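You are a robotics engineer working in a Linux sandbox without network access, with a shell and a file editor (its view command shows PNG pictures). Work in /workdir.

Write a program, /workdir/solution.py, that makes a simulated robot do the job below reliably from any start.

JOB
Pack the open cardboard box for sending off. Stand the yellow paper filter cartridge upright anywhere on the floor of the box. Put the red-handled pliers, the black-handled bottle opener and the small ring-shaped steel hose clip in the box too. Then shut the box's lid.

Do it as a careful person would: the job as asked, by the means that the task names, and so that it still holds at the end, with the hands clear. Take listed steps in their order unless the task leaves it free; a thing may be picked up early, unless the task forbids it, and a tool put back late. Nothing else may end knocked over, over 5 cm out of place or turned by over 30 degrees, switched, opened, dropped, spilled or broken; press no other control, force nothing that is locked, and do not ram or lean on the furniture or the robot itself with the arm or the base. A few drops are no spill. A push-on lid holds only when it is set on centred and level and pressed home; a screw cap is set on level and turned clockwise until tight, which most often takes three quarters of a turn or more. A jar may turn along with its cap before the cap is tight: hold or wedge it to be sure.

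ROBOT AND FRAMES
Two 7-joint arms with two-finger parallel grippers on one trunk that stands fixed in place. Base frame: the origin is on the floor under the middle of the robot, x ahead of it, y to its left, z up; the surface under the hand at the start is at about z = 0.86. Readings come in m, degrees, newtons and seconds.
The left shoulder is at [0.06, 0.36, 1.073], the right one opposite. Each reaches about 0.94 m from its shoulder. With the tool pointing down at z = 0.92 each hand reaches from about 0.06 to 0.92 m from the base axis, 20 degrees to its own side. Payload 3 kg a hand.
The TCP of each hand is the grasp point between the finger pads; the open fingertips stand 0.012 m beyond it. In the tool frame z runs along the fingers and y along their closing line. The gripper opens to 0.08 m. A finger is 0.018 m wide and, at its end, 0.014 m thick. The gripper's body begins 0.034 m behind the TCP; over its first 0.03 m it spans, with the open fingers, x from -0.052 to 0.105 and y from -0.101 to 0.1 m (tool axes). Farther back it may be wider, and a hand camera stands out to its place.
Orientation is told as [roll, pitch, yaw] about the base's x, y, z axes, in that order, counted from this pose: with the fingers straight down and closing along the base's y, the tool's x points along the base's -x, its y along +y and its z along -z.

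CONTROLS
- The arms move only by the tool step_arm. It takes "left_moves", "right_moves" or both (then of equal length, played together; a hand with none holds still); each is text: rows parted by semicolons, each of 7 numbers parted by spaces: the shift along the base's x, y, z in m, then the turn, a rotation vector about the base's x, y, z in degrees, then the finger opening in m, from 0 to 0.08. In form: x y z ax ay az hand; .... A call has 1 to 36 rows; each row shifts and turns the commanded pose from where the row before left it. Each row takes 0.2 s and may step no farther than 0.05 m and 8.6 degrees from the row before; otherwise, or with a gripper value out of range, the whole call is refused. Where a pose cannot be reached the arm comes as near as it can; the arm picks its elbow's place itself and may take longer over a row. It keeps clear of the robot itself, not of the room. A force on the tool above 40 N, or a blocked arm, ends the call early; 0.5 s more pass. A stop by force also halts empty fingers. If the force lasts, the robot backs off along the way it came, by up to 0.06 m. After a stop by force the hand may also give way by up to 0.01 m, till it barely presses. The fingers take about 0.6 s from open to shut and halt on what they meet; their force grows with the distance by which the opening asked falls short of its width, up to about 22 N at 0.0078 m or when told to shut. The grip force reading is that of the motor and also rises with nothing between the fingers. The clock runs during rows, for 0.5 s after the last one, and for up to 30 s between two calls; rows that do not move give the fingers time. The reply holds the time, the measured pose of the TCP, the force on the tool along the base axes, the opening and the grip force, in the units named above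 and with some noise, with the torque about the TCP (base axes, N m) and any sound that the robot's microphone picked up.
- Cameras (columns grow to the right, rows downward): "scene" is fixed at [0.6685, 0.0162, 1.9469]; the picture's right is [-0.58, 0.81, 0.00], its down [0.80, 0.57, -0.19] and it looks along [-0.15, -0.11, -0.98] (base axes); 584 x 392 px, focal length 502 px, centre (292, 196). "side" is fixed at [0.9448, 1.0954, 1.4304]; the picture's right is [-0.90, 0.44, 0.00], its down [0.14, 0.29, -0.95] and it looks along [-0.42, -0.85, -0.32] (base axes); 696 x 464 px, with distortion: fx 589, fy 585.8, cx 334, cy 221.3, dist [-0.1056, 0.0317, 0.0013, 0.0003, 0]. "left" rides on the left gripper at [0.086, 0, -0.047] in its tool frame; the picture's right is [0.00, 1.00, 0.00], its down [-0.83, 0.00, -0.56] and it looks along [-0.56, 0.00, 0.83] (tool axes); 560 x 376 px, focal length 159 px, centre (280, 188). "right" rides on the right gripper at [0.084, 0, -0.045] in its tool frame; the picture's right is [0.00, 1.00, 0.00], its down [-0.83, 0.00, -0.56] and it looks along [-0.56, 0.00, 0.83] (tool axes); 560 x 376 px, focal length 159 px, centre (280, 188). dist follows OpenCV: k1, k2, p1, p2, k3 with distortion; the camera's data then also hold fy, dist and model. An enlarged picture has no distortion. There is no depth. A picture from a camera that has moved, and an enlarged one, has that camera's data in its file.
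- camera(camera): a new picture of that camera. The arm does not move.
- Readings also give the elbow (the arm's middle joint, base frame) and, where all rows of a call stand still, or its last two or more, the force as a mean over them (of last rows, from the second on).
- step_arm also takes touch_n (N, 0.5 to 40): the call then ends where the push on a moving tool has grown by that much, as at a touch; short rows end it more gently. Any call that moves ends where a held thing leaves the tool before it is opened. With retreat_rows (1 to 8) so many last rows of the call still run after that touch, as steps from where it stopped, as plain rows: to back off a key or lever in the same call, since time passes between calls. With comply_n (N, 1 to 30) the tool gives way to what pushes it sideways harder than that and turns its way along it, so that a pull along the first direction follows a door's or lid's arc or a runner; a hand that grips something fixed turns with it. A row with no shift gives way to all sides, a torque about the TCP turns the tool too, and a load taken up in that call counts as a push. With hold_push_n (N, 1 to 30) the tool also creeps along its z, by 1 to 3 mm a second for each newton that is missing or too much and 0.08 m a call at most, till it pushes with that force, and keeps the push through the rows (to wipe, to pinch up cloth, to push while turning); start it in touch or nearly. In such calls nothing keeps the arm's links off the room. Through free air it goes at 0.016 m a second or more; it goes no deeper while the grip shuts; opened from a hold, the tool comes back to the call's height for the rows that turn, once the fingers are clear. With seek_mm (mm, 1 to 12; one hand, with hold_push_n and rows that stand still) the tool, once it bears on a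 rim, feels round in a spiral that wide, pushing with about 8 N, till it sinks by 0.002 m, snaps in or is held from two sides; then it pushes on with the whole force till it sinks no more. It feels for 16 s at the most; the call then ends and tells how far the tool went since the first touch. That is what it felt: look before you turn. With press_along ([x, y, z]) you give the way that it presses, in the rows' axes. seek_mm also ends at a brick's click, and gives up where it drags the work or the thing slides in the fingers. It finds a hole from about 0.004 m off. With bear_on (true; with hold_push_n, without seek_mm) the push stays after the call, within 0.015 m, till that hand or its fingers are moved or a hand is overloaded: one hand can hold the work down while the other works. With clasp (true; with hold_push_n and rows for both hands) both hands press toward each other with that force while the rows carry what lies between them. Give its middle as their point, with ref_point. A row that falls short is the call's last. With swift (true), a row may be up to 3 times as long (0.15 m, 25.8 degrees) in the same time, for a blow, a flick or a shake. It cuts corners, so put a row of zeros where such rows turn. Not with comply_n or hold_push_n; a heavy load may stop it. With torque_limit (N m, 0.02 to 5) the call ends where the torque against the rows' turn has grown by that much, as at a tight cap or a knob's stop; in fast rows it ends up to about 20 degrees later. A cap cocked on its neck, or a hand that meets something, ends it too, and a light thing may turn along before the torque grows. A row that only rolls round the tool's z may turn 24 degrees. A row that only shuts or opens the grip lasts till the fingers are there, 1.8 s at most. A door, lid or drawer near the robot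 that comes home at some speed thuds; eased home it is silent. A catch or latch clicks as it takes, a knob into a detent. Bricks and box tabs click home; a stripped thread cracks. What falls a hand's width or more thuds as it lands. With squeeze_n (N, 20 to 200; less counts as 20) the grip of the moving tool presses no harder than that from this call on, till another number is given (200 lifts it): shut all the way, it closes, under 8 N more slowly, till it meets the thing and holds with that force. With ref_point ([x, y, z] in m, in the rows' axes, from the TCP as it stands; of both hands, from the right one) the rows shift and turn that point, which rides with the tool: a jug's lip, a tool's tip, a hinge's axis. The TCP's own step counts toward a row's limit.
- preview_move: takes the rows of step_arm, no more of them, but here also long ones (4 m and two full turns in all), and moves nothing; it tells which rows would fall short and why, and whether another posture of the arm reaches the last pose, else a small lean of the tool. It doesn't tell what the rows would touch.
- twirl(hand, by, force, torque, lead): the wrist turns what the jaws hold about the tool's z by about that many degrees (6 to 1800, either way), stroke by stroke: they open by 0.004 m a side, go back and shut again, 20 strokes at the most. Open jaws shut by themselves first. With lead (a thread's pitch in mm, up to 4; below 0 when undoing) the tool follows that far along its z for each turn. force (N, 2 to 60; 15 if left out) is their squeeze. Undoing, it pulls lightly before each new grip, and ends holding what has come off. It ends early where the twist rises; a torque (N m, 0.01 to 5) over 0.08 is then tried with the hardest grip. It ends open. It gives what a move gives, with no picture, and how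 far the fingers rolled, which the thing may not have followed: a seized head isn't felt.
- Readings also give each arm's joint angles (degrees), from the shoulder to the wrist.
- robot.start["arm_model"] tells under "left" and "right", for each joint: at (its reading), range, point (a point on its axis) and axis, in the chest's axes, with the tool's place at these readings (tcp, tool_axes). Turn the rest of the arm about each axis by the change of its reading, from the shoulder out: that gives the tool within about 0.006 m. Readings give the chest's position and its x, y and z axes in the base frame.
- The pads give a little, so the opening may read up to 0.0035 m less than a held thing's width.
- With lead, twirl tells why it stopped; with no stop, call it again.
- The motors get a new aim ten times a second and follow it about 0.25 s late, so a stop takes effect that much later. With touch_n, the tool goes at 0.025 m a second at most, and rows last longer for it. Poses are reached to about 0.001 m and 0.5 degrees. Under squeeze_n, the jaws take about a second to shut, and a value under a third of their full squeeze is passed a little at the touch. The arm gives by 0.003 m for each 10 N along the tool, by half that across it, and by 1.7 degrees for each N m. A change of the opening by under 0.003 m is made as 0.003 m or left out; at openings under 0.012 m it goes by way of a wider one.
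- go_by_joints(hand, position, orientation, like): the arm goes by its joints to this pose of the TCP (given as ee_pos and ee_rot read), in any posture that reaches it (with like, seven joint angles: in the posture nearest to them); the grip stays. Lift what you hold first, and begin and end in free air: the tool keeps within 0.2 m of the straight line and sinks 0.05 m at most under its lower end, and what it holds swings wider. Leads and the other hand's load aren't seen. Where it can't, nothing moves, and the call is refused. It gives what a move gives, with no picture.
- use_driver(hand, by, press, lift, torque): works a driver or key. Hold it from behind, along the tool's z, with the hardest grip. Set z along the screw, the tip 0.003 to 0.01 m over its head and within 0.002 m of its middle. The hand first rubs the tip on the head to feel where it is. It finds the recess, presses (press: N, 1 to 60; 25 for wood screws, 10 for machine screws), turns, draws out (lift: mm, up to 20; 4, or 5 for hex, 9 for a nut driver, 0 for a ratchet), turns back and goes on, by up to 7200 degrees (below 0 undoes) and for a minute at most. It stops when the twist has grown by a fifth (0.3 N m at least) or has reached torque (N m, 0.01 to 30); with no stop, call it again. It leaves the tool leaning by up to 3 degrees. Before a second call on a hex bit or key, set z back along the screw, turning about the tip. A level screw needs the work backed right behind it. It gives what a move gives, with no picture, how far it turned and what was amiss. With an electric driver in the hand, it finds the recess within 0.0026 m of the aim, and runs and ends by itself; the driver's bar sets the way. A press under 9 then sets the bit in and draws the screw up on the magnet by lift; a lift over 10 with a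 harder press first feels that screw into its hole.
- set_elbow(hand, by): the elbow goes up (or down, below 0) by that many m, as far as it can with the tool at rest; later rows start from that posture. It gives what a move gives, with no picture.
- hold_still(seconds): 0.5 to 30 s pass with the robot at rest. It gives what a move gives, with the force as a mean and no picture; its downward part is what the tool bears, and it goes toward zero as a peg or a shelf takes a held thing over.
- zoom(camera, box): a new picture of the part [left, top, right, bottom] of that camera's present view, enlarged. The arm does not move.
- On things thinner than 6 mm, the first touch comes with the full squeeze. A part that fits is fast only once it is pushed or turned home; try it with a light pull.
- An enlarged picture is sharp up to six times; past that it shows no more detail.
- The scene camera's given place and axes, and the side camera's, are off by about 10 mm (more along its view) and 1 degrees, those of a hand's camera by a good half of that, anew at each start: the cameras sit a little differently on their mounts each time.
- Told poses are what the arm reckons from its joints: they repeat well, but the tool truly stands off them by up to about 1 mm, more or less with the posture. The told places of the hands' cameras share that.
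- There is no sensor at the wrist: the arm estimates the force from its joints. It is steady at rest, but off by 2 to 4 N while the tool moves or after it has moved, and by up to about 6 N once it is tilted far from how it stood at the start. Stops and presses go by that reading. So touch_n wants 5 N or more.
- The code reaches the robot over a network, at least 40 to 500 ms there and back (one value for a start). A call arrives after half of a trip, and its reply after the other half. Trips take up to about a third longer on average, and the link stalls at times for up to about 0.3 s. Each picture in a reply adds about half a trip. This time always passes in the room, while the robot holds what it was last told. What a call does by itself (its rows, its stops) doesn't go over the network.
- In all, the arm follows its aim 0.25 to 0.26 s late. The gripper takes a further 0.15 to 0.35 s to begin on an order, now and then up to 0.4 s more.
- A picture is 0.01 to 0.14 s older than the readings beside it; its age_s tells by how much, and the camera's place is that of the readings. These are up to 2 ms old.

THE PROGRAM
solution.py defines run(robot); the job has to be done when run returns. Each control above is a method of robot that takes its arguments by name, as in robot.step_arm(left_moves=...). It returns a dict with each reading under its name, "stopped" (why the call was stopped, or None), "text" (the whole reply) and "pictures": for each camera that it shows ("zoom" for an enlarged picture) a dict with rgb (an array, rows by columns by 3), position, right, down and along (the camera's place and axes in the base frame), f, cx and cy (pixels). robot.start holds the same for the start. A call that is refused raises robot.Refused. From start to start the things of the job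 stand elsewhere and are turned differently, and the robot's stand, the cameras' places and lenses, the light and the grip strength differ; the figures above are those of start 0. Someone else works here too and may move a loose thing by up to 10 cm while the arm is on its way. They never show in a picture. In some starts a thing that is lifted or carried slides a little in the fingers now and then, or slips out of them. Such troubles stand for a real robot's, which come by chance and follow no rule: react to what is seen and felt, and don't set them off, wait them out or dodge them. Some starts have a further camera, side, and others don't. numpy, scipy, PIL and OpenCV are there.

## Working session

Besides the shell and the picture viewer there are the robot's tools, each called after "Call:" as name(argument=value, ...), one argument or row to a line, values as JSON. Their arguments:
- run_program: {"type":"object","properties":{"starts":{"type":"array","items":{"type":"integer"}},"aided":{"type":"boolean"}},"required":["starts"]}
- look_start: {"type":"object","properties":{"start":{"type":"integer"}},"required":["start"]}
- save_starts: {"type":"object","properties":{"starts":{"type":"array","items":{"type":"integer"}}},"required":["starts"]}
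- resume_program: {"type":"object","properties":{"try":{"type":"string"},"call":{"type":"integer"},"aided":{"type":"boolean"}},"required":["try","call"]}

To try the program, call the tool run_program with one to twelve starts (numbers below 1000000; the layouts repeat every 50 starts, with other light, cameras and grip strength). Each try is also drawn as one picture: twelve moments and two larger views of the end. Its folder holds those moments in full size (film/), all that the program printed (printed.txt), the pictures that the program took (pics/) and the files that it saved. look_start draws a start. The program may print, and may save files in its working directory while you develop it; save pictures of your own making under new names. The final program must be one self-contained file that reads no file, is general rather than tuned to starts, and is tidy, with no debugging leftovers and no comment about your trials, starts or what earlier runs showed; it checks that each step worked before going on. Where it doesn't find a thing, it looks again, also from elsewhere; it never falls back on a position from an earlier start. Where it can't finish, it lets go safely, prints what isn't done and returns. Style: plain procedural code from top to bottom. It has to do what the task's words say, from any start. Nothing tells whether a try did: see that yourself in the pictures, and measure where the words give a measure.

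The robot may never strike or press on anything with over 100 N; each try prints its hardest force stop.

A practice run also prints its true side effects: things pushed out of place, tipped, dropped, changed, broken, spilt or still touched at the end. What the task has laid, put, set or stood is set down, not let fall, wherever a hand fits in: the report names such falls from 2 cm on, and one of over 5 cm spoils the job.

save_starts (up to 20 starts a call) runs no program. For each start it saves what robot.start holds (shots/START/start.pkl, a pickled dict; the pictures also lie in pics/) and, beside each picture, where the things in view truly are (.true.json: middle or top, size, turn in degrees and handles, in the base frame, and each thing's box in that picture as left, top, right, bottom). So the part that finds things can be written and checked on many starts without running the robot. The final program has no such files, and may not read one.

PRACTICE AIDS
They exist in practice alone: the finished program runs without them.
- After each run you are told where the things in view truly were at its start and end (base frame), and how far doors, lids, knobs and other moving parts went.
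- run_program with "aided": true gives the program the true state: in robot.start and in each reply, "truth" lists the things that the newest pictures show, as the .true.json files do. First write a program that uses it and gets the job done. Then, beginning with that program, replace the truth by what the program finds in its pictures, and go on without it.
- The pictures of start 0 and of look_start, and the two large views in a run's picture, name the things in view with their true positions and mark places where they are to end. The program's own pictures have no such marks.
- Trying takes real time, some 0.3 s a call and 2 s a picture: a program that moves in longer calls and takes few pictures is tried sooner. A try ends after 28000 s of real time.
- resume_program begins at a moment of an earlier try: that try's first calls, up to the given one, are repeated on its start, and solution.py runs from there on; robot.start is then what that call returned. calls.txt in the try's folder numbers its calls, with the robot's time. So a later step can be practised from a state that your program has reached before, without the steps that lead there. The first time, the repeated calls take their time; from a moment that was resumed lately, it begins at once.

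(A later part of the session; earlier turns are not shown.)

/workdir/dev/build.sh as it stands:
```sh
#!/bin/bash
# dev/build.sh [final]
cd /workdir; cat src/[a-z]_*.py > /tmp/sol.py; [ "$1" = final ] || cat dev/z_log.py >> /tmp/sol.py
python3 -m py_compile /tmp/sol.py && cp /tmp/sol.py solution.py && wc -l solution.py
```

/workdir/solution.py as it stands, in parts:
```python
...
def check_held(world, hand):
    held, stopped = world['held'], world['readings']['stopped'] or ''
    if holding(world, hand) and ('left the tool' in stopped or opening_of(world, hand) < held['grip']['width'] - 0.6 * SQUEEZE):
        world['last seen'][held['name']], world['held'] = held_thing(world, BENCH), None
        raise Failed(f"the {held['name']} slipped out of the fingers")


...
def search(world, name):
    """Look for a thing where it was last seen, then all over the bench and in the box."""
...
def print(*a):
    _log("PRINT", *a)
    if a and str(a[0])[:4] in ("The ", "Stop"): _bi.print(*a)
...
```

```bash
cd /workdir && cat src/b_pictures.py; sed -n '1,69p;83,185p' src/c_finding.py
```

```text
# ---------------------------------------------------------------- pictures

def camera_axes(pic):
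    return np.stack([pic['right'], pic['down'], pic['along']], 1)


def remount(pic, error):
    """The picture with its camera's place corrected by a mounting error (shift, rotation vector)."""
    axes = camera_axes(pic)
    right, down, along = (axes @ Rotation.from_rotvec(error[3:]).as_matrix()).T
    return dict(pic, position=pic['position'] + axes @ error[:3], right=right, down=down, along=along)


def balanced(pic, gains):
    return dict(pic, rgb=np.clip(pic['rgb'] * gains + 0.5, 0, 255).astype(np.uint8))


def project(pic, points):
    local = (np.asarray(points) - pic['position']) @ camera_axes(pic)
    return pic['f'] * local[..., :2] / np.maximum(local[..., 2:], 1e-3) + [pic['cx'] - 0.5, pic['cy'] - 0.5]


def onto_level(pic, pixels, z):
    """Where the rays through these pixels meet the level z."""
    flat = (np.asarray(pixels, float) - [pic['cx'] - 0.5, pic['cy'] - 0.5]) / pic['f']
    rays = flat @ camera_axes(pic)[:, :2].T + pic['along']
    return pic['position'] + rays * (z - pic['position'][2]) / np.minimum(rays[..., 2:], -1e-3)


def plan_view(pic, image, area, z, cell):
    """An image of the picture redrawn from above on the level z, and where it is valid.

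    The area is (x0, x1, y0, y1); rows run along x and columns along y.
    """
    xs, ys = np.arange(area[0], area[1], cell), np.arange(area[2], area[3], cell)
    pixels = project(pic, lattice(xs, ys, [z])).reshape(len(xs), len(ys), 2).astype(np.float32)
    height, width = image.shape[:2]
    valid = ((pixels >= 1) & (pixels <= [width - 2, height - 2])).all(-1)
    shrink = cell * pic['f'] / (pic['position'][2] - z)
    if shrink > 1.3:
        image = cv2.GaussianBlur(image, (0, 0), 0.35 * shrink)
    return cv2.remap(image, pixels, None, cv2.INTER_LINEAR, borderMode=cv2.BORDER_REPLICATE), valid


def log_light(pic):
    return np.log(pic['rgb'].astype(np.float32).mean(-1) + 12)


def blur(image, sigma):
    return cv2.GaussianBlur(np.asarray(image, np.float32), (0, 0), sigma)


def disc(radius):
    size = 2 * int(round(radius)) + 1
    return cv2.getStructuringElement(cv2.MORPH_ELLIPSE, (size, size))


def peak_offset(before, at, after):
    return 0.5 * (before - after) / min(before - 2 * at + after, -1e-9)


# ---------------------------------------------------------------- camera calibration

def grey_gains(pics):
    """The gains for red, green and blue that make the bench top grey."""
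    views = [plan_view(pic, pic['rgb'].astype(np.float32), (0.5, 0.72, -0.45, 0.45), BENCH, 0.005) for pic in pics]
    tints = np.log(np.vstack([rgb[valid] for rgb, valid in views]) + 3)
    tints -= tints[:, [1]]
    usual = np.median(tints, 0)
    for _ in range(3):
        apart = np.linalg.norm(tints - usual, axis=1)
        usual = tints[apart <= max(0.15, np.quantile(apart, 0.2))].mean(0)
    return np.exp(-usual)


def bench_texture(pic, area, cell):
    """The fine pattern of the bench top from above, and where bare bench is seen."""
    light, valid = plan_view(pic, log_light(pic), area, BENCH, cell)
    rgb, _ = plan_view(pic, pic['rgb'].astype(np.float32), area, BENCH, cell)
    slant = np.linalg.norm(lattice(np.arange(area[0], area[1], cell), np.arange(area[2], area[3], cell))
                           - pic['position'][:2], axis=1).reshape(valid.shape) / (pic['position'][2] - BENCH)
    valid &= slant < 1.1
    rgb = blur(rgb, 1)
    pattern = blur(light, 0.8) - blur(light, 5)
    odd = (np.ptp(rgb, axis=-1) > 0.3 * rgb.max(-1) + 5) | (np.abs(pattern) > 0.3) | ~valid
    return np.clip(pattern, -0.15, 0.15), cv2.dilate(odd.astype(np.uint8), disc(3)) == 0


def joined_texture(pics, area, cell):
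    pattern, bare = 0, np.False_
    for pic in pics:
        part, seen = bench_texture(pic, area, cell)
        pattern, bare = np.where(seen | ~bare, part, pattern), bare | seen
    return pattern.astype(np.float32), bare


def bench_matches(first, second, area, reach):
    """Pairs of pixels that show the same spots of the bench in two views.

    A view is a list of pictures from one place; the pixels are those of its first picture.
    """
    cell, half = 0.0015, 16
    a, bare_a = joined_texture(first, area, cell)
    b, bare_b = joined_texture(second, area, cell)
    wide = half + int(reach / cell)
    pairs = []
    for i, j in lattice(np.arange(wide, a.shape[0] - wide, half), np.arange(wide, a.shape[1] - wide, half)):
        patch = np.s_[i - half:i + half + 1, j - half:j + half + 1]
        if not (bare_a[patch].all() and bare_b[patch].all()):
            continue
        fit = cv2.matchTemplate(b[i - wide:i + wide + 1, j - wide:j + wide + 1], a[patch], cv2.TM_CCOEFF_NORMED)
        m, n = np.unravel_index(fit.argmax(), fit.shape)
        if fit[m, n] > 0.45 and 0 < min(m, n) and max(m, n) < len(fit) - 1:
            shift = np.array([m + peak_offset(*fit[m - 1:m + 2, n]), n + peak_offset(*fit[m, n - 1:n + 2])])
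            spot = np.array([area[0] + i * cell, area[2] + j * cell, BENCH])
            pairs.append([project(first[0], spot), project(second[0], spot + np.append(shift - wide + half, 0) * cell)])
    return np.array(pairs).reshape(-1, 2, 2)


def mounting_error(views, area):
    """The camera's mounting error that makes the bench agree between views, and the count that agree."""
    error = np.zeros(6)
    for reach, scales in ((0.027, (0.01, 0.004, 0.002)), (0.006, (0.0006,))):
        links = [(a[0], b[0], bench_matches(*([remount(pic, error) for pic in view] for view in (a, b)), area, reach))
                 for a, b in itertools.combinations(views, 2)]

        def gaps(trial):
            return np.concatenate([onto_level(remount(a, trial), pairs[:, 0], BENCH)
                                   - onto_level(remount(b, trial), pairs[:, 1], BENCH) for a, b, pairs in links])[:, :2]

        for scale in scales:
            error = least_squares(lambda trial: np.append(gaps(trial), trial * np.repeat([0.03, 0.02], 3)), error,
                                  loss='cauchy', f_scale=scale, x_scale=0.01).x
    return error, int((np.linalg.norm(gaps(error), axis=1) < 0.0012).sum())

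# ---------------------------------------------------------------- finding the things

def channels(rgb):
    return np.moveaxis(blur(rgb, 0.8), -1, 0)


def redness(rgb):
    red, green, blue = channels(rgb)
    return np.clip(((red - 2 * green + np.minimum(blue, green)) / (red + 15) - 0.15) / 0.25, 0, 1)


def yellowness(rgb):
    red, green, blue = channels(rgb)
    return np.clip(((green - blue) / (red + 10) - 0.27) / 0.06, 0, 1) * (red > green)


def brownness(rgb):
    """Cardboard, also where it is overexposed."""
    red, green, blue = channels(rgb)
    chroma = np.clip(((red - blue) / (red + green + blue + 20) - 0.09) / 0.08, 0, 1)
    return np.maximum(chroma, red > 228) * np.clip((red - blue) / 50, 0, 1) * (1 - redness(rgb))


def gleam(rgb, width, contrast):
    """Bright lines no wider than so many cells: bare steel."""
    light = np.log(blur(rgb[..., 1:].mean(-1), 0.5) + 12)
    return np.clip(cv2.morphologyEx(light, cv2.MORPH_TOPHAT, disc(width / 2)) / contrast, 0, 1)


def steel_on_bench(rgb):
    return gleam(rgb, 25, 0.7) * (1 - brownness(rgb))


def hollow(rgb):
    """Dark spots the size of the filter's bore."""
    light = np.log(blur(rgb.mean(-1), 1) + 12)
    return np.clip(cv2.morphologyEx(light, cv2.MORPH_BLACKHAT, disc(13)) / 0.5, 0, 1)


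def not_cardboard(rgb):
    red, green, blue = channels(rgb)
    chroma = (red - blue) / (red + green + blue + 60)
    usual = cv2.medianBlur(np.clip(chroma * 500, 0, 255).astype(np.uint8), 61) / 500
    return np.clip((0.9 - chroma / np.maximum(usual, 0.15)) / 0.4, 0, 1).astype(np.float32)


def steel_on_cardboard(rgb):
    red, _, blue = channels(rgb)
    usual = np.maximum(cv2.medianBlur(blue.astype(np.uint8), 61) + 5.0, 65)
    return np.clip((blue / usual - 1.15) / 0.5, 0, 1) * np.clip((blue / (red + 1) - 0.6) / 0.15, 0, 1)


def stroke_distance(points, strokes):
    """Distance from points to strokes (x, y, radius, ...) that are mirrored about the x axis."""
    points = np.stack([points[:, 0], np.abs(points[:, 1])], 1)
    nearest = np.full(len(points), np.inf)
    for stroke in strokes:
        for a, b in itertools.pairwise(np.array(stroke)):
            along = np.clip((points - a[:2]) @ (b - a)[:2] / np.sum((b - a)[:2] ** 2), 0, 1)
            spot = a + along[:, None] * (b - a)
            nearest = np.minimum(nearest, np.linalg.norm(points - spot[:, :2], axis=1) - spot[:, 2])
    return nearest


def stencil(strokes, gap, band, blank=()):
    """Weighted points: the strokes count for a match and a band around them counts against it."""
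    points = lattice(np.arange(-0.11, 0.11, 0.0008), np.arange(-0.08, 0.0801, 0.0008))
    distance = stroke_distance(points, strokes)
                (0.063, 0.0155, 0.002), (0.0655, 0.01, 0.002), (0.0655, 0, 0.002)]]
CLIP_BAND = [[(*CLIP_RADIUS * heading(a)[:2], 0.0005) for a in range(0, 181, 10)]]
CLIP_SCREW = [[(0.0255, 0, 0.003), (0.0255, 0.005, 0.003)]]
CLIP_SCREW_ROOM = [[(0.025, 0, 0.0045), (0.025, 0.012, 0.0045)]]
CLIP_ON_EDGE = [[(0, 0, 0.005), (0, 0.011, 0.005)]]
OUTLINES = {'filter': [[(-0.0001, 0, FILTER_RADIUS), (0.0001, 0, FILTER_RADIUS)]],
            'pliers': PLIERS_HANDLES + PLIERS_HEAD,
            'opener': OPENER_HANDLE + OPENER_HEAD,
            'clip': CLIP_BAND + CLIP_SCREW_ROOM}
FILTER_TOP = [[(*0.0155 * heading(a)[:2], 0.0055) for a in range(0, 181, 15)]]
FILTER_BORE = [[(-0.0001, 0, 0.0055), (0.0001, 0, 0.0055)]]
FLAT_HEIGHT = {'filter': FILTER_HEIGHT, 'pliers': 0.011, 'opener': 0.0095, 'clip': 0.011, 'clip on edge': 0.034}
CELL = 0.0008


def flat_cues(name, in_box, spread):
    """What tells a flat thing from its ground: a list of (feature, stencil, share)."""
    if name == 'filter' and in_box:
        return [(not_cardboard, stencil(FILTER_TOP, 0.002, 0.004, OUTLINES['filter']), 1.0)]
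    if name == 'filter':
        return [(hollow, stencil(FILTER_BORE, 0.003, 0.009), 1.0)]
    if name == 'pliers':
        handles = placed((PLIERS_PIVOT, turn(Z, -spread)), PLIERS_HANDLES - PLIERS_PIVOT)
        return [(redness, stencil(handles, 0.001, 0.005), 1.0)]
    if name == 'opener' and in_box:
        return [(not_cardboard, stencil(OPENER_HANDLE, 0.002, 0.004, OPENER_HEAD), 0.75),
                (not_cardboard, stencil(OPENER_HEAD, 0.002, 0.004, OPENER_HANDLE), 0.25)]
    if name == 'opener':
        return [(lambda rgb: gleam(rgb, 19, 0.7), stencil(OPENER_HEAD, 0.002, 0.004, OPENER_HANDLE), 1.0)]
    if name == 'clip on edge':
        return [(steel_on_bench, stencil(CLIP_ON_EDGE, 0.003, 0.004), 1.0)]
    return [(lambda rgb: gleam(rgb, 5, 0.3), stencil(CLIP_BAND, 0.001, 0.002, CLIP_SCREW_ROOM), 0.8),
            (lambda rgb: gleam(rgb, 19, 0.7), stencil(CLIP_SCREW, 0.002, 0.003, CLIP_BAND + CLIP_SCREW_ROOM), 0.2)]


def feature_map(pics, feature, area, z):
    """A feature of pictures taken from one place, joined into one view from above."""
    joined = 0
    for pic in pics:
        rgb, valid = plan_view(pic, pic['rgb'].astype(np.float32), area, z, CELL)
        joined = np.maximum(joined, feature(rgb) * cv2.erode(valid.astype(np.uint8), disc(2)))
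    return joined.astype(np.float32)


def turned(points, degrees):
    return points @ turn(Z, degrees)[:2, :2].T


def find_flat(name, pics, area, ground, spread=0, free=True):
    """The best match for a thing lying flat on the ground level within the free cells of the area.

    The spread is the angle by which each handle of the pliers stands open.
    """
    cues = [(feature_map(pics, feature, area, ground + FLAT_HEIGHT[name]) * free, points, weights * share)
            for feature, (points, weights), share in flat_cues(name, ground > BENCH, spread)]
    origin = np.array([area[0], area[2]])
    thin = 1 if name == 'clip' else 2
    maps = [cv2.blur(image, (thin, thin), anchor=(0, 0))[::thin, ::thin] for image, _, _ in cues]
    spots = origin + lattice(*map(np.arange, maps[0].shape)) * CELL * thin
    best = (-np.inf, None)
    for yaw in range(0, 360, {'filter': 360, 'clip': 12}.get(name, 5)):
        fit = 0
        for image, (_, points, weights) in zip(maps, cues):
            cells = np.round(turned(points, yaw) / (CELL * thin)).astype(int)
            half = np.abs(cells).max()
            kernel = np.zeros((2 * half + 1, 2 * half + 1), np.float32)
            np.add.at(kernel, tuple((cells + half).T), weights)
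            fit = fit + cv2.filter2D(image, -1, kernel, borderType=cv2.BORDER_CONSTANT)
        if fit.max() > best[0]:
            best = (fit.max(), np.append(spots[fit.argmax()], yaw))

    def misfit(place):
        total = 0
        for image, points, weights in cues:
            cells = ((turned(points, place[2]) + place[:2] - origin) / CELL).astype(np.float32)
            total -= cv2.remap(image, cells[None, :, ::-1].copy(), None, cv2.INTER_LINEAR)[0] @ weights
        return total

    (x, y, yaw), score = polish(misfit, best[1], [0.001, 0.001, 2])
    return {'name': name, 'at': np.array([x, y, ground]), 'yaw': wrap(yaw), 'lying': name != 'filter', 'score': score,
            'spread': spread}


def area_points(area, z):
    """The points of the area's cells, by rows and columns as in a view from above."""
    xs, ys = np.arange(area[0], area[1], CELL), np.arange(area[2], area[3], CELL)
    return lattice(xs, ys, [z]).reshape(len(xs), len(ys), 3)


def strongest(image, area, z):
    """The place and the value of the highest cell in a view of the area from above."""
    return area_points(area, z).reshape(-1, 3)[image.argmax()], image.max()


def fresh_steel(pics, earlier, area, box):
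    """The largest gleam outside the box on bench where earlier pictures from this place show none."""
    now, before = (feature_map(view, steel_on_bench, area, BENCH + 0.025) for view in (pics, earlier))
    bare = cv2.dilate(blur(before, 2), disc(10)) < 0.4
    bare &= ~over_box(box, area_points(area, BENCH), -0.015)
    return strongest(blur(np.maximum(now - cv2.dilate(before, disc(2)), 0) * bare, 5), area, BENCH)


def floor_area(box):
```

```bash
cd /workdir && sed -i "s/^_wrap('push_along'.*/_wrap('push_along', lambda r, *a: _state())/" dev/z_log.py && dev/build.sh
```

```text
1839 solution.py
```

Call:
run_program(
  starts=[101,104,106,108,110,114,115,117,119,121,123,124],
  aided=true,
)

```text
start 101: the program ran to its end; ended at 373 s after 249 calls; force stops 0; side effects: none; picture: runs/025_start101/film.png
truly, at the start (base frame, m): new filter element middle [0.481, -0.079, 0.885], turned 60.0 degrees; cardboard box top [0.545, -0.38, 0.862], turned -125.0 degrees; pliers middle [0.577, 0.318, 0.868], turned 127.0 degrees; bottle opener middle [0.642, 0.027, 0.872], turned -63.0 degrees; hose clip middle [0.6, -0.094, 0.866], turned -42.0 degrees; cardboard box lid middle [0.64, -0.446, 0.977], turned to 130.1 degrees (shut 0.0, open 170.0); cardboard box tuck flap middle [0.673, -0.467, 1.048], turned to 59.0 degrees (shut 0.0, open 100.0); cardboard box front flap middle [0.485, -0.338, 0.89], turned to 0.0 degrees (shut 0.0, open 88.0); breaker bar head middle [0.776, 0.112, 0.866], turned to -0.0 degrees (shut 0.0, open 90.0); breaker bar middle [0.775, 0.046, 0.867], turned 89.0 degrees; long extension bar middle [0.785, 0.054, 0.866], turned -174.0 degrees; medium extension bar middle [0.795, 0.075, 0.866], turned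 163.0 degrees; cardboard box middle [0.545, -0.38, 0.891], turned -125.0 degrees; ratchet middle [0.804, 0.07, 0.871], turned -89.0 degrees; ratchet drive square middle [0.796, 0.023, 0.87], turned to -0.0 degrees (shut 0.0, open 360.0); socket tin middle [0.798, 0.05, 0.869], turned -90.0 degrees
truly, at the end (base frame, m): new filter element middle [0.528, -0.441, 0.887], turned -59.0 degrees; cardboard box top [0.546, -0.38, 0.862], turned -125.0 degrees; pliers middle [0.539, -0.367, 0.87], turned -154.0 degrees; bottle opener middle [0.547, -0.329, 0.875], turned -150.0 degrees; hose clip middle [0.572, -0.364, 0.882], turned -138.0 degrees; cardboard box lid middle [0.547, -0.381, 0.924], turned to -0.0 degrees (shut 0.0, open 170.0); cardboard box tuck flap middle [0.494, -0.342, 0.905], turned to 100.0 degrees (shut 0.0, open 100.0); cardboard box front flap middle [0.486, -0.338, 0.89], turned to 0.0 degrees (shut 0.0, open 88.0); cardboard box middle [0.546, -0.38, 0.891], turned -125.0 degrees
truly, parts that move: cardboard box lid turns from 0 (shut) to 170 (open) degrees: 130.1 at the start, -0 to 130.2 on the way, -0 at the end; cardboard box tuck flap turns from 0 (shut) to 100 (open) degrees: 59 at the start, 59 to 100 on the way, 100 at the end; cardboard box front flap turns from 0 (shut) to 88 (open) degrees: 0 at the start, 0 to 0 on the way, 0 at the end; breaker bar head turns from 0 (shut) to 90 (open) degrees: -0 at the start, -0 to -0 on the way, -0 at the end; ratchet drive square turns from 0 (shut) to 360 (open) degrees: -0 at the start, -0 to -0 on the way, -0 at the end; bit ratchet drive socket turns from 0 (shut) to 360 (open) degrees: 0 at the start, 0 to 0 on the way, 0 at the end
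The box is packed and shut.

start 104: the program ran to its end; ended at 419 s after 249 calls; force stops 0; side effects: none; picture: runs/025_start104/film.png
truly, at the start (base frame, m): new filter element middle [0.435, 0.015, 0.885], turned 86.0 degrees; cardboard box top [0.539, -0.181, 0.862], turned -73.0 degrees; pliers middle [0.418, 0.304, 0.868], turned 75.0 degrees; bottle opener middle [0.594, 0.439, 0.872], turned 72.0 degrees; hose clip middle [0.633, 0.196, 0.866], turned -66.0 degrees; cardboard box lid middle [0.65, -0.146, 0.977], turned to 130.1 degrees (shut 0.0, open 170.0); cardboard box tuck flap middle [0.686, -0.133, 1.048], turned to 59.0 degrees (shut 0.0, open 100.0); cardboard box front flap middle [0.469, -0.203, 0.89], turned to 0.0 degrees (shut 0.0, open 88.0); cardboard box middle [0.539, -0.181, 0.891], turned -73.0 degrees
truly, at the end (base frame, m): new filter element middle [0.542, -0.117, 0.887], turned 19.0 degrees; cardboard box top [0.539, -0.181, 0.862], turned -73.0 degrees; pliers middle [0.537, -0.182, 0.87], turned 140.0 degrees; bottle opener middle [0.525, -0.232, 0.876], turned 128.0 degrees; hose clip middle [0.551, -0.201, 0.882], turned -42.0 degrees; cardboard box lid middle [0.541, -0.181, 0.924], turned to -0.0 degrees (shut 0.0, open 170.0)
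truly, parts that move: cardboard box lid turns from 0 (shut) to 170 (open) degrees: 130.1 at the start, -0 to 130.2 on the way, -0 at the end; cardboard box tuck flap turns from 0 (shut) to 100 (open) degrees: 59 at the start, 59 to 100 on the way, 100 at the end; cardboard box front flap turns from 0 (shut) to 88 (open) degrees: 0 at the start, 0 to 0 on the way, -0 at the end; ratchet drive square turns from 0 (shut) to 360 (open) degrees: -0 at the start, -0 to -0 on the way, -0 at the end; breaker bar head turns from 0 (shut) to 90 (open) degrees: -0 at the start, -0 to -0 on the way, -0 at the end; socket tin lid turns from 0 (shut) to 129 (open) degrees: 129 at the start, 129 to 129 on the way, 129 at the end; bit ratchet drive socket turns from 0 (shut) to 360 (open) degrees: 0 at the start, 0 to 0 on the way, 0 at the end
The box is packed and shut.

start 106: the program ran to its end; ended at 523 s after 361 calls; force stops 0; side effects: none; picture: runs/025_start106/film.png
truly, at the start (base frame, m): new filter element middle [0.59, 0.073, 0.885], turned -155.0 degrees; cardboard box top [0.631, -0.296, 0.862], turned -104.0 degrees; pliers middle [0.497, 0.3, 0.868], turned -169.0 degrees; bottle opener middle [0.666, 0.143, 0.872], turned -85.0 degrees; hose clip middle [0.505, -0.019, 0.866], turned 171.0 degrees; cardboard box lid middle [0.744, -0.324, 0.977], turned to 130.1 degrees (shut 0.0, open 170.0); cardboard box tuck flap middle [0.782, -0.331, 1.048], turned to 59.0 degrees (shut 0.0, open 100.0); cardboard box front flap middle [0.56, -0.279, 0.89], turned to 0.0 degrees (shut 0.0, open 88.0); cardboard box middle [0.631, -0.296, 0.891], turned -104.0 degrees; breaker bar middle [0.775, 0.096, 0.867], turned 89.0 degrees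; long extension bar middle [0.785, 0.104, 0.866], turned -174.0 degrees; ratchet drive square middle [0.796, 0.073, 0.87], turned to -0.0 degrees (shut 0.0, open 360.0); medium extension bar middle [0.795, 0.125, 0.866], turned 163.0 degrees; ratchet middle [0.804, 0.12, 0.871], turned -89.0 degrees; short extension bar middle [0.793, 0.043, 0.867], turned 4.0 degrees; socket tin middle [0.798, 0.1, 0.869], turned -90.0 degrees
truly, at the end (base frame, m): new filter element middle [0.638, -0.359, 0.887], turned 71.0 degrees; cardboard box top [0.631, -0.296, 0.862], turned -104.0 degrees; pliers middle [0.616, -0.287, 0.87], turned -135.0 degrees; bottle opener middle [0.614, -0.245, 0.875], turned -129.0 degrees; hose clip middle [0.655, -0.273, 0.879], turned 66.0 degrees; cardboard box lid middle [0.633, -0.296, 0.924], turned to -0.0 degrees (shut 0.0, open 170.0)
truly, parts that move: cardboard box lid turns from 0 (shut) to 170 (open) degrees: 130.1 at the start, -0 to 130.1 on the way, -0 at the end; cardboard box tuck flap turns from 0 (shut) to 100 (open) degrees: 59 at the start, 59 to 100 on the way, 100 at the end; cardboard box front flap turns from 0 (shut) to 88 (open) degrees: 0 at the start, 0 to 0 on the way, -0 at the end; ratchet drive square turns from 0 (shut) to 360 (open) degrees: -0 at the start, -0 to -0 on the way, -0 at the end; breaker bar head turns from 0 (shut) to 90 (open) degrees: -0 at the start, -0 to -0 on the way, -0 at the end; bit ratchet drive socket turns from 0 (shut) to 360 (open) degrees: 0 at the start, 0 to 0 on the way, 0 at the end
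The box is packed and shut.

start 108: the program ran to its end; ended at 528 s after 279 calls; force stops 0; side effects: none; picture: runs/025_start108/film.png
truly, at the start (base frame, m): new filter element middle [0.505, 0.221, 0.885], turned 32.0 degrees; cardboard box top [0.568, -0.17, 0.862], turned 113.0 degrees; pliers middle [0.612, 0.442, 0.868], turned 64.0 degrees; bottle opener middle [0.665, 0.225, 0.872], turned -19.0 degrees; hose clip middle [0.594, 0.123, 0.866], turned -1.0 degrees; cardboard box lid middle [0.461, -0.216, 0.977], turned to 130.1 degrees (shut 0.0, open 170.0); cardboard box tuck flap middle [0.426, -0.232, 1.048], turned to 59.0 degrees (shut 0.0, open 100.0); cardboard box middle [0.568, -0.17, 0.891], turned 113.0 degrees; cardboard box front flap middle [0.635, -0.141, 0.89], turned to 0.0 degrees (shut 0.0, open 88.0)
truly, at the end (base frame, m): new filter element middle [0.523, -0.12, 0.887], turned 94.0 degrees; cardboard box top [0.569, -0.17, 0.862], turned 113.0 degrees; pliers middle [0.584, -0.166, 0.87], turned 82.0 degrees; bottle opener middle [0.613, -0.191, 0.876], turned 92.0 degrees; hose clip middle [0.579, -0.193, 0.877], turned -25.0 degrees; cardboard box lid middle [0.567, -0.171, 0.924], turned to -0.0 degrees (shut 0.0, open 170.0)
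truly, parts that move: cardboard box lid turns from 0 (shut) to 170 (open) degrees: 130.1 at the start, -0 to 130.2 on the way, -0 at the end; cardboard box tuck flap turns from 0 (shut) to 100 (open) degrees: 59 at the start, 59 to 100 on the way, 100 at the end; cardboard box front flap turns from 0 (shut) to 88 (open) degrees: 0 at the start, 0 to 0 on the way, 0 at the end; ratchet drive square turns from 0 (shut) to 360 (open) degrees: -0 at the start, -0 to -0 on the way, -0 at the end; breaker bar head turns from 0 (shut) to 90 (open) degrees: -0 at the start, -0 to -0 on the way, -0 at the end; bit ratchet drive socket turns from 0 (shut) to 360 (open) degrees: 0 at the start, 0 to 0 on the way, 0 at the end; torque tester spindle turns from 0 (shut) to 12 (open) degrees: 0 at the start, 0 to 0 on the way, 0 at the end
The box is packed and shut.

start 110: the program ran to its end; ended at 470 s after 237 calls; force stops 0; side effects: none; picture: runs/025_start110/film.png
truly, at the start (base frame, m): new filter element middle [0.577, 0.11, 0.885], turned -143.0 degrees; cardboard box top [0.609, -0.143, 0.862], turned -179.0 degrees; pliers middle [0.508, 0.317, 0.868], turned 83.0 degrees; bottle opener middle [0.691, 0.092, 0.872], turned 99.0 degrees; hose clip middle [0.471, 0.032, 0.866], turned -88.0 degrees; cardboard box lid middle [0.611, -0.259, 0.977], turned to 130.1 degrees (shut 0.0, open 170.0); cardboard box tuck flap middle [0.613, -0.298, 1.048], turned to 59.0 degrees (shut 0.0, open 100.0); cardboard box middle [0.609, -0.143, 0.891], turned -179.0 degrees; cardboard box front flap middle [0.608, -0.07, 0.89], turned to 0.0 degrees (shut 0.0, open 88.0)
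truly, at the end (base frame, m): new filter element middle [0.549, -0.165, 0.887], turned -161.0 degrees; pliers middle [0.609, -0.127, 0.87], turned 150.0 degrees; bottle opener middle [0.652, -0.113, 0.875], turned 161.0 degrees; hose clip middle [0.64, -0.161, 0.877], turned 48.0 degrees; cardboard box lid middle [0.609, -0.145, 0.924], turned to -0.0 degrees (shut 0.0, open 170.0)
truly, parts that move: cardboard box lid turns from 0 (shut) to 170 (open) degrees: 130.1 at the start, -0 to 130.2 on the way, -0 at the end; cardboard box tuck flap turns from 0 (shut) to 100 (open) degrees: 59 at the start, 59 to 100 on the way, 100 at the end; cardboard box front flap turns from 0 (shut) to 88 (open) degrees: 0 at the start, 0 to 0 on the way, 0 at the end; breaker bar head turns from 0 (shut) to 90 (open) degrees: -0 at the start, -0 to -0 on the way, -0 at the end; ratchet drive square turns from 0 (shut) to 360 (open) degrees: -0 at the start, -0 to -0 on the way, -0 at the end; bit ratchet drive socket turns from 0 (shut) to 360 (open) degrees: 0 at the start, 0 to 0 on the way, 0 at the end
The box is packed and shut.

start 114: the program ran to its end; ended at 398 s after 248 calls; force stops 0; side effects: none; picture: runs/025_start114/film.png
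truly, at the start (base frame, m): new filter element middle [0.511, 0.123, 0.885], turned -164.0 degrees; cardboard box top [0.574, -0.283, 0.862], turned -163.0 degrees; pliers middle [0.571, 0.343, 0.868], turned -29.0 degrees; bottle opener middle [0.671, 0.105, 0.872], turned 143.0 degrees; hose clip middle [0.662, -0.027, 0.866], turned 52.0 degrees; cardboard box lid middle [0.608, -0.394, 0.977], turned to 130.1 degrees (shut 0.0, open 170.0); cardboard box tuck flap middle [0.622, -0.431, 1.048], turned to 59.0 degrees (shut 0.0, open 100.0); cardboard box front flap middle [0.552, -0.213, 0.89], turned to 0.0 degrees (shut 0.0, open 88.0); cardboard box middle [0.574, -0.283, 0.891], turned -163.0 degrees; breaker bar head middle [0.776, 0.112, 0.866], turned to -0.0 degrees (shut 0.0, open 90.0)
truly, at the end (base frame, m): new filter element middle [0.642, -0.289, 0.887], turned -143.0 degrees; cardboard box top [0.574, -0.283, 0.862], turned -163.0 degrees; pliers middle [0.578, -0.282, 0.87], turned 50.0 degrees; bottle opener middle [0.532, -0.265, 0.876], turned 39.0 degrees; hose clip middle [0.549, -0.3, 0.882], turned -120.0 degrees; cardboard box lid middle [0.575, -0.284, 0.924], turned to -0.0 degrees (shut 0.0, open 170.0)
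truly, parts that move: cardboard box lid turns from 0 (shut) to 170 (open) degrees: 130.1 at the start, -0 to 130.6 on the way, -0 at the end; cardboard box tuck flap turns from 0 (shut) to 100 (open) degrees: 59 at the start, 59 to 100 on the way, 100 at the end; cardboard box front flap turns from 0 (shut) to 88 (open) degrees: 0 at the start, 0 to 0 on the way, 0 at the end; breaker bar head turns from 0 (shut) to 90 (open) degrees: -0 at the start, -0 to -0 on the way, -0 at the end; ratchet drive square turns from 0 (shut) to 360 (open) degrees: -0 at the start, -0 to -0 on the way, -0 at the end; bit ratchet drive socket turns from 0 (shut) to 360 (open) degrees: 0 at the start, 0 to 0 on the way, 0 at the end; ratchet reversing dial turns from -25 (shut) to 25 (open) degrees: 25 at the start, 25 to 25 on the way, 25 at the end
The box is packed and shut.

start 115: the program ran to its end; ended at 426 s after 260 calls; force stops 0; side effects: none; picture: runs/025_start115/film.png
truly, at the start (base frame, m): new filter element middle [0.467, 0.088, 0.885], turned -109.0 degrees; cardboard box top [0.553, -0.156, 0.862], turned 107.0 degrees; pliers middle [0.539, 0.386, 0.868], turned -91.0 degrees; bottle opener middle [0.588, 0.223, 0.872], turned 44.0 degrees; hose clip middle [0.64, 0.079, 0.866], turned -115.0 degrees; cardboard box lid middle [0.442, -0.191, 0.977], turned to 130.1 degrees (shut 0.0, open 170.0); cardboard box tuck flap middle [0.406, -0.204, 1.048], turned to 59.0 degrees (shut 0.0, open 100.0); cardboard box middle [0.553, -0.156, 0.891], turned 107.0 degrees; cardboard box front flap middle [0.623, -0.134, 0.89], turned to 0.0 degrees (shut 0.0, open 88.0)
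truly, at the end (base frame, m): new filter element middle [0.513, -0.102, 0.887], turned 150.0 degrees; cardboard box top [0.553, -0.156, 0.862], turned 107.0 degrees; pliers middle [0.568, -0.155, 0.87], turned 76.0 degrees; bottle opener middle [0.595, -0.182, 0.876], turned 90.0 degrees; hose clip middle [0.55, -0.181, 0.881], turned 154.0 degrees; cardboard box lid middle [0.551, -0.157, 0.924], turned to -0.0 degrees (shut 0.0, open 170.0)
truly, parts that move: cardboard box lid turns from 0 (shut) to 170 (open) degrees: 130.1 at the start, -0 to 130.4 on the way, -0 at the end; cardboard box tuck flap turns from 0 (shut) to 100 (open) degrees: 59 at the start, 59 to 100 on the way, 100 at the end; cardboard box front flap turns from 0 (shut) to 88 (open) degrees: 0 at the start, 0 to 0 on the way, -0 at the end; breaker bar head turns from 0 (shut) to 90 (open) degrees: -0 at the start, -0 to -0 on the way, -0 at the end; ratchet drive square turns from 0 (shut) to 360 (open) degrees: -0 at the start, -0 to -0 on the way, -0 at the end; ratchet reversing dial turns from -25 (shut) to 25 (open) degrees: 25 at the start, 25 to 25 on the way, 25 at the end; bit ratchet drive socket turns from 0 (shut) to 360 (open) degrees: 0 at the start, 0 to 0 on the way, 0 at the end
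The box is packed and shut.

start 117: the program ran to its end; ended at 434 s after 273 calls; force stops 0; side effects: none; picture: runs/025_start117/film.png
truly, at the start (base frame, m): new filter element middle [0.431, 0.099, 0.885], turned 133.0 degrees; cardboard box top [0.502, -0.289, 0.862], turned 56.0 degrees; pliers middle [0.446, 0.235, 0.868], turned 75.0 degrees; bottle opener middle [0.626, 0.249, 0.872], turned 173.0 degrees; hose clip middle [0.635, 0.046, 0.866], turned 120.0 degrees; cardboard box lid middle [0.406, -0.223, 0.977], turned to 130.1 degrees (shut 0.0, open 170.0); cardboard box tuck flap middle [0.373, -0.203, 1.048], turned to 59.0 degrees (shut 0.0, open 100.0); cardboard box front flap middle [0.562, -0.33, 0.89], turned to 0.0 degrees (shut 0.0, open 88.0); breaker bar middle [0.725, 0.096, 0.867], turned 89.0 degrees; cardboard box middle [0.502, -0.289, 0.891], turned 56.0 degrees; ratchet drive square middle [0.746, 0.073, 0.87], turned to -0.0 degrees (shut 0.0, open 360.0); long extension bar middle [0.735, 0.104, 0.866], turned -174.0 degrees; short extension bar middle [0.743, 0.043, 0.867], turned 4.0 degrees; ratchet middle [0.754, 0.12, 0.871], turned -89.0 degrees; medium extension bar middle [0.745, 0.125, 0.866], turned 163.0 degrees; 5 mm socket middle [0.76, 0.054, 0.873], turned -110.0 degrees
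truly, at the end (base frame, m): new filter element middle [0.447, -0.328, 0.887], turned 35.0 degrees; cardboard box top [0.502, -0.289, 0.862], turned 56.0 degrees; pliers middle [0.501, -0.293, 0.87], turned -94.0 degrees; bottle opener middle [0.546, -0.27, 0.879], turned -102.0 degrees; hose clip middle [0.503, -0.259, 0.882], turned -47.0 degrees; cardboard box lid middle [0.501, -0.288, 0.924], turned to -0.0 degrees (shut 0.0, open 170.0); cardboard box tuck flap middle [0.554, -0.327, 0.905], turned to 100.0 degrees (shut 0.0, open 100.0)
truly, parts that move: cardboard box lid turns from 0 (shut) to 170 (open) degrees: 130.1 at the start, -0 to 130.2 on the way, -0 at the end; cardboard box tuck flap turns from 0 (shut) to 100 (open) degrees: 59 at the start, 59 to 100 on the way, 100 at the end; cardboard box front flap turns from 0 (shut) to 88 (open) degrees: 0 at the start, 0 to 0 on the way, 0 at the end; ratchet drive square turns from 0 (shut) to 360 (open) degrees: -0 at the start, -0 to -0 on the way, -0 at the end; breaker bar head turns from 0 (shut) to 90 (open) degrees: -0 at the start, -0 to -0 on the way, -0 at the end; ratchet reversing dial turns from -25 (shut) to 25 (open) degrees: 25 at the start, 25 to 25 on the way, 25 at the end; bit ratchet drive socket turns from 0 (shut) to 360 (open) degrees: 0 at the start, 0 to 0 on the way, 0 at the end
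The box is packed and shut.

start 119: the program ran to its end; ended at 397 s after 260 calls; force stops 0; side effects: none; picture: runs/025_start119/film.png
truly, at the start (base frame, m): new filter element middle [0.495, 0.107, 0.885], turned -151.0 degrees; cardboard box top [0.493, -0.203, 0.862], turned 88.0 degrees; pliers middle [0.428, 0.427, 0.868], turned -57.0 degrees; bottle opener middle [0.602, 0.295, 0.872], turned 92.0 degrees; hose clip middle [0.608, 0.061, 0.866], turned -16.0 degrees; cardboard box lid middle [0.377, -0.199, 0.977], turned to 130.1 degrees (shut 0.0, open 170.0); cardboard box tuck flap middle [0.338, -0.199, 1.048], turned to 59.0 degrees (shut 0.0, open 100.0); cardboard box front flap middle [0.566, -0.206, 0.89], turned to 0.0 degrees (shut 0.0, open 88.0); cardboard box middle [0.493, -0.203, 0.891], turned 88.0 degrees; long extension bar middle [0.735, 0.154, 0.866], turned -174.0 degrees; breaker bar middle [0.725, 0.146, 0.867], turned 89.0 degrees; bit ratchet middle [0.789, -0.085, 0.867], turned -6.0 degrees; medium extension bar middle [0.745, 0.175, 0.866], turned 163.0 degrees; ratchet middle [0.754, 0.169, 0.871], turned -89.0 degrees; 13 mm socket middle [0.77, 0.22, 0.873], turned -82.0 degrees; 12 mm socket middle [0.771, 0.202, 0.873], turned -65.0 degrees
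truly, at the end (base frame, m): new filter element middle [0.467, -0.264, 0.887], turned 144.0 degrees; cardboard box top [0.493, -0.203, 0.862], turned 88.0 degrees; pliers middle [0.494, -0.207, 0.87], turned -59.0 degrees; bottle opener middle [0.521, -0.171, 0.884], turned -91.0 degrees; hose clip middle [0.476, -0.171, 0.881], turned -142.0 degrees; cardboard box lid middle [0.491, -0.203, 0.924], turned to -0.0 degrees (shut 0.0, open 170.0)
truly, parts that move: cardboard box lid turns from 0 (shut) to 170 (open) degrees: 130.1 at the start, -0 to 130.2 on the way, -0 at the end; cardboard box tuck flap turns from 0 (shut) to 100 (open) degrees: 59 at the start, 59 to 100 on the way, 100 at the end; cardboard box front flap turns from 0 (shut) to 88 (open) degrees: 0 at the start, 0 to 0 on the way, 0 at the end; ratchet drive square turns from 0 (shut) to 360 (open) degrees: -0 at the start, -0 to -0 on the way, -0 at the end; breaker bar head turns from 0 (shut) to 90 (open) degrees: -0 at the start, -0 to -0 on the way, -0 at the end; bit ratchet drive socket turns from 0 (shut) to 360 (open) degrees: 0 at the start, 0 to 0 on the way, 0 at the end
The box is packed and shut.

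start 121: the program ran to its end; ended at 472 s after 255 calls; force stops 0; side effects: none; picture: runs/025_start121/film.png
truly, at the start (base frame, m): new filter element middle [0.63, 0.223, 0.885], turned 95.0 degrees; cardboard box top [0.616, -0.126, 0.862], turned 159.0 degrees; pliers middle [0.59, 0.452, 0.868], turned -37.0 degrees; bottle opener middle [0.701, 0.28, 0.872], turned 86.0 degrees; hose clip middle [0.641, 0.027, 0.866], turned -22.0 degrees; cardboard box lid middle [0.575, -0.235, 0.977], turned to 130.1 degrees (shut 0.0, open 170.0); cardboard box tuck flap middle [0.563, -0.272, 1.048], turned to 59.0 degrees (shut 0.0, open 100.0); cardboard box middle [0.616, -0.126, 0.891], turned 159.0 degrees; cardboard box front flap middle [0.642, -0.058, 0.89], turned to 0.0 degrees (shut 0.0, open 88.0)
truly, at the end (base frame, m): new filter element middle [0.667, -0.17, 0.887], turned -19.0 degrees; cardboard box top [0.616, -0.126, 0.862], turned 159.0 degrees; pliers middle [0.62, -0.125, 0.87], turned 12.0 degrees; bottle opener middle [0.589, -0.085, 0.876], turned 1.0 degrees; hose clip middle [0.584, -0.131, 0.882], turned -20.0 degrees; cardboard box lid middle [0.615, -0.128, 0.924], turned to -0.0 degrees (shut 0.0, open 170.0)
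truly, parts that move: cardboard box lid turns from 0 (shut) to 170 (open) degrees: 130.1 at the start, -0 to 130.2 on the way, -0 at the end; cardboard box tuck flap turns from 0 (shut) to 100 (open) degrees: 59 at the start, 59 to 100 on the way, 100 at the end; cardboard box front flap turns from 0 (shut) to 88 (open) degrees: 0 at the start, 0 to 0 on the way, 0 at the end; breaker bar head turns from 0 (shut) to 90 (open) degrees: -0 at the start, -0 to -0 on the way, -0 at the end; ratchet drive square turns from 0 (shut) to 360 (open) degrees: -0 at the start, -0 to -0 on the way, -0 at the end; ratchet reversing dial turns from -25 (shut) to 25 (open) degrees: 25 at the start, 25 to 25 on the way, 25 at the end; bit ratchet drive socket turns from 0 (shut) to 360 (open) degrees: 0 at the start, 0 to 0 on the way, 0 at the end
The box is packed and shut.

start 123: the program ran to its end; ended at 612 s after 373 calls; force stops 0; side effects: none; picture: runs/025_start123/film.png
truly, at the start (base frame, m): new filter element middle [0.529, -0.086, 0.885], turned -37.0 degrees; cardboard box top [0.556, -0.255, 0.862], turned 161.0 degrees; pliers middle [0.55, 0.12, 0.868], turned -102.0 degrees; bottle opener middle [0.575, 0.357, 0.872], turned -12.0 degrees; hose clip middle [0.614, -0.083, 0.866], turned 74.0 degrees; cardboard box lid middle [0.517, -0.365, 0.977], turned to 130.1 degrees (shut 0.0, open 170.0); cardboard box tuck flap middle [0.506, -0.402, 1.048], turned to 59.0 degrees (shut 0.0, open 100.0); cardboard box middle [0.556, -0.255, 0.891], turned 161.0 degrees; breaker bar head middle [0.776, 0.111, 0.866], turned to -0.0 degrees (shut 0.0, open 90.0)
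truly, at the end (base frame, m): new filter element middle [0.488, -0.257, 0.887], turned -54.0 degrees; cardboard box top [0.556, -0.255, 0.862], turned 161.0 degrees; pliers middle [0.567, -0.242, 0.87], turned 130.0 degrees; bottle opener middle [0.606, -0.24, 0.876], turned 138.0 degrees; hose clip middle [0.579, -0.273, 0.882], turned 162.0 degrees; cardboard box lid middle [0.556, -0.257, 0.924], turned to -0.0 degrees (shut 0.0, open 170.0)
truly, parts that move: cardboard box lid turns from 0 (shut) to 170 (open) degrees: 130.1 at the start, -0 to 130.3 on the way, -0 at the end; cardboard box tuck flap turns from 0 (shut) to 100 (open) degrees: 59 at the start, 59 to 100 on the way, 100 at the end; breaker bar head turns from 0 (shut) to 90 (open) degrees: -0 at the start, -0 to -0 on the way, -0 at the end; cardboard box front flap turns from 0 (shut) to 88 (open) degrees: 0 at the start, 0 to 0 on the way, 0 at the end; ratchet drive square turns from 0 (shut) to 360 (open) degrees: -0 at the start, -0 to -0 on the way, -0 at the end; bit ratchet drive socket turns from 0 (shut) to 360 (open) degrees: 0 at the start, 0 to 0 on the way, 0 at the end; torque tester spindle turns from 0 (shut) to 12 (open) degrees: 0 at the start, 0 to 0 on the way, 0 at the end
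The box is packed and shut.

start 124: the program ran to its end; ended at 403 s after 233 calls; force stops 0; side effects: pliers was let fall 2 cm into its place; picture: runs/025_start124/film.png
truly, at the start (base frame, m): new filter element middle [0.599, 0.048, 0.885], turned -179.0 degrees; cardboard box top [0.571, -0.213, 0.862], turned -113.0 degrees; pliers middle [0.497, 0.173, 0.868], turned 151.0 degrees; bottle opener middle [0.653, 0.287, 0.872], turned 89.0 degrees; hose clip middle [0.503, -0.019, 0.866], turned -6.0 degrees; cardboard box lid middle [0.678, -0.258, 0.977], turned to 130.1 degrees (shut 0.0, open 170.0); cardboard box tuck flap middle [0.715, -0.271, 1.048], turned to 59.0 degrees (shut 0.0, open 100.0); breaker bar head middle [0.776, 0.162, 0.866], turned to -0.0 degrees (shut 0.0, open 90.0); breaker bar middle [0.775, 0.096, 0.867], turned 89.0 degrees; long extension bar middle [0.785, 0.104, 0.866], turned -174.0 degrees; cardboard box front flap middle [0.504, -0.185, 0.89], turned to 0.0 degrees (shut 0.0, open 88.0); medium extension bar middle [0.795, 0.125, 0.866], turned 163.0 degrees; ratchet middle [0.804, 0.12, 0.871], turned -89.0 degrees; cardboard box middle [0.571, -0.213, 0.891], turned -113.0 degrees; ratchet reversing dial middle [0.811, 0.074, 0.875], turned to 25.0 degrees (shut -25.0, open 25.0); socket tin middle [0.798, 0.1, 0.869], turned -90.0 degrees
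truly, at the end (base frame, m): new filter element middle [0.613, -0.165, 0.887], turned 75.0 degrees; pliers middle [0.57, -0.21, 0.87], turned 100.0 degrees; bottle opener middle [0.528, -0.239, 0.876], turned 85.0 degrees; hose clip middle [0.567, -0.245, 0.882], turned -77.0 degrees; cardboard box lid middle [0.573, -0.214, 0.924], turned to -0.0 degrees (shut 0.0, open 170.0)
truly, parts that move: cardboard box lid turns from 0 (shut) to 170 (open) degrees: 130.1 at the start, -0 to 130.1 on the way, -0 at the end; cardboard box tuck flap turns from 0 (shut) to 100 (open) degrees: 59 at the start, 59 to 100 on the way, 100 at the end; breaker bar head turns from 0 (shut) to 90 (open) degrees: -0 at the start, -0 to -0 on the way, -0 at the end; cardboard box front flap turns from 0 (shut) to 88 (open) degrees: 0 at the start, 0 to 0 on the way, 0 at the end; ratchet reversing dial turns from -25 (shut) to 25 (open) degrees: 25 at the start, 25 to 25 on the way, 25 at the end; ratchet drive square turns from 0 (shut) to 360 (open) degrees: -0 at the start, -0 to -0 on the way, -0 at the end; bit ratchet drive socket turns from 0 (shut) to 360 (open) degrees: 0 at the start, 0 to 0 on the way, 0 at the end
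The box is packed and shut.
```

```bash
cd /workdir && for r in runs/025_*; do echo $r $(grep PRINT $r/log.txt | sed 's/.*PRINT //; s/ out of the fingers//; s/The box is packed and shut./OK/' | tr '\n' ';') $(grep END $r/log.txt | sed 's/.*END //' | cut -c1-100); done
dev/build.sh final && cp -r src dev/src_025 && python3 - <<'EOF'
import ast,re,builtins
src=open('/workdir/solution.py').read(); t=ast.parse(src)
defs=[n.name for n in t.body if isinstance(n,(ast.FunctionDef,ast.ClassDef))]
consts=[x.id for n in t.body if isinstance(n,ast.Assign) for tg in n.targets for x in ast.walk(tg) if isinstance(x,ast.Name)]
loads={x.id for x in ast.walk(t) if isinstance(x,ast.Name) and isinstance(x.ctx,ast.Load)}
print('unused',[d for d in defs+consts if d not in loads]); print('dups',{d for d in defs+consts if (defs+consts).count(d)>1})
stores={x.id for x in ast.walk(t) if isinstance(x,ast.Name) and isinstance(x.ctx,ast.Store)}|{a.arg for x in ast.walk(t) if isinstance(x,ast.arguments) for a in x.args+x.kwonlyargs+[y for y in (x.vararg,x.kwarg) if y]}|{x.name for x in ast.walk(t) if isinstance(x,(ast.FunctionDef,ast.ClassDef,ast.ExceptHandler))}|{(a.asname or a.name) for x in ast.walk(t) if isinstance(x,(ast.Import,ast.ImportFrom)) for a in x.names}
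print('undefined',loads-stores-set(dir(builtins)))
for f in t.body:
    if isinstance(f,ast.FunctionDef):
        l={x.id for x in ast.walk(f) if isinstance(x,ast.Name) and isinstance(x.ctx,ast.Load)}
        s={x.id for x in ast.walk(f) if isinstance(x,ast.Name) and isinstance(x.ctx,ast.Store)}|{a.arg for a in f.args.args}
        u=s-l-{'_'}
        if u: print(f.name,'unused locals',u)
print([l for l in src.splitlines() if re.search(r'open\(|truth|pickle|imwrite|imread|start \d|trial[s ]|debug|sleep',l)])
EOF
grep -n "^ *#" solution.py | grep -v -- "-----" | cut -c1-150
```

```text
runs/025_start101 OK; f[60 20 25]/66/t0 p[-3 -6 8]/-29/t1 o[-42 -28 13]/-25/t35 c[-26 17 20]/-103/t1 lid -0.0 flap 100
runs/025_start104 the opener slipped;OK; f[-60 22 25]/92/t0 p[ 5 -9 8]/-147/t1 o[ 45 -28 14]/-159/t21 c[20 11 20]/-59/t2 lid -0.0 flap 10
runs/025_start106 the filter slipped;the filter slipped;the pliers slipped;the pliers slipped;the opener slipped;OK; f[59 22 25]/175/t0 p[ -1 -10 8]/-31/t1 o[-45 -29 13]/-25/t36 c[-30 12 17]/80/t16 lid -0.0 flap
runs/025_start108 the filter slipped;OK; f[64 23 25]/-19/t0 p[ 2 -9 8]/-31/t1 o[-37 -32 14]/-21/t37 c[-22 -5 15]/132/t33 lid -0.0 flap 10
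runs/025_start110 OK; f[60 21 25]/18/t0 p[ 4 -9 8]/-31/t1 o[-44 -29 13]/-20/t37 c[-27 14 15]/137/t28 lid -0.0 flap 100
runs/025_start114 OK; f[-63 26 25]/20/t0 p[ 0 -6 8]/-147/t1 o[ 35 -29 14]/-158/t17 c[25 13 20]/-47/t2 lid -0.0 flap 10
runs/025_start115 OK; f[63 22 25]/43/t0 p[ 1 -8 8]/-31/t1 o[-37 -33 14]/-17/t38 c[-27 14 19]/-43/t4 lid -0.0 flap 100.
runs/025_start117 OK; f[-63 24 25]/-21/t0 p[ 0 -8 8]/-150/t1 o[ 40 -26 17]/-158/t49 c[31 14 20]/167/t4 lid -0.0 flap 1
runs/025_start119 OK; f[-62 24 25]/56/t0 p[ 0 -8 8]/-147/t1 o[ 33 -27 22]/-179/t38 c[27 15 19]/40/t3 lid -0.0 flap 100
runs/025_start121 the opener slipped;OK; f[-63 23 25]/-178/t0 p[ 1 -9 8]/-147/t1 o[ 40 -29 14]/-158/t19 c[28 11 20]/91/t1 lid -0.0 flap 1
runs/025_start123 the filter slipped;the pliers slipped;the opener slid in the fingers;the opener slipped;OK; f[64 24 25]/145/t0 p[-2 -9 8]/-31/t1 o[-42 -30 14]/-23/t38 c[-27 15 20]/-89/t0 lid -0.0 flap 100
runs/025_start124 OK; f[-61 20 25]/-172/t0 p[ 2 -9 8]/-147/t1 o[ 41 -29 14]/-162/t21 c[28 14 20]/-54/t2 lid -0.0 flap
1735 solution.py
unused ['run']
dups set()
undefined set()
['            error = least_squares(lambda trial: np.append(gaps(trial), trial * np.repeat([0.03, 0.02], 3)), error,', '        trial = dict(box, **dict(zip(steps, values)))', '    trials = [dict(box, lid=lid) for lid in range(0, 170, 3)]', "    return refine_box(pics, max(trials, key=lambda trial: outline_fit(views, trial)), ('lid', 'flap'))"]
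20:# The box, in its own frame: x along the hinge, y toward the hinge, z as in the base frame.
834:# Ways in to a grip: how much flatter than the tool's axis, and from how far. A leaning hand can pass under the lid.
859:# Where each thing goes (x, y, yaw and roll in the box's frame; or the mirror image), and how far it may stray.
1050:# A held thing is gripped only so far, so that the fingers don't snap shut and flick it away if it slips.
1245:# Places (x, y, z, yaw) from which the left hand looks over the bench; the right hand's are their mirror images.
```

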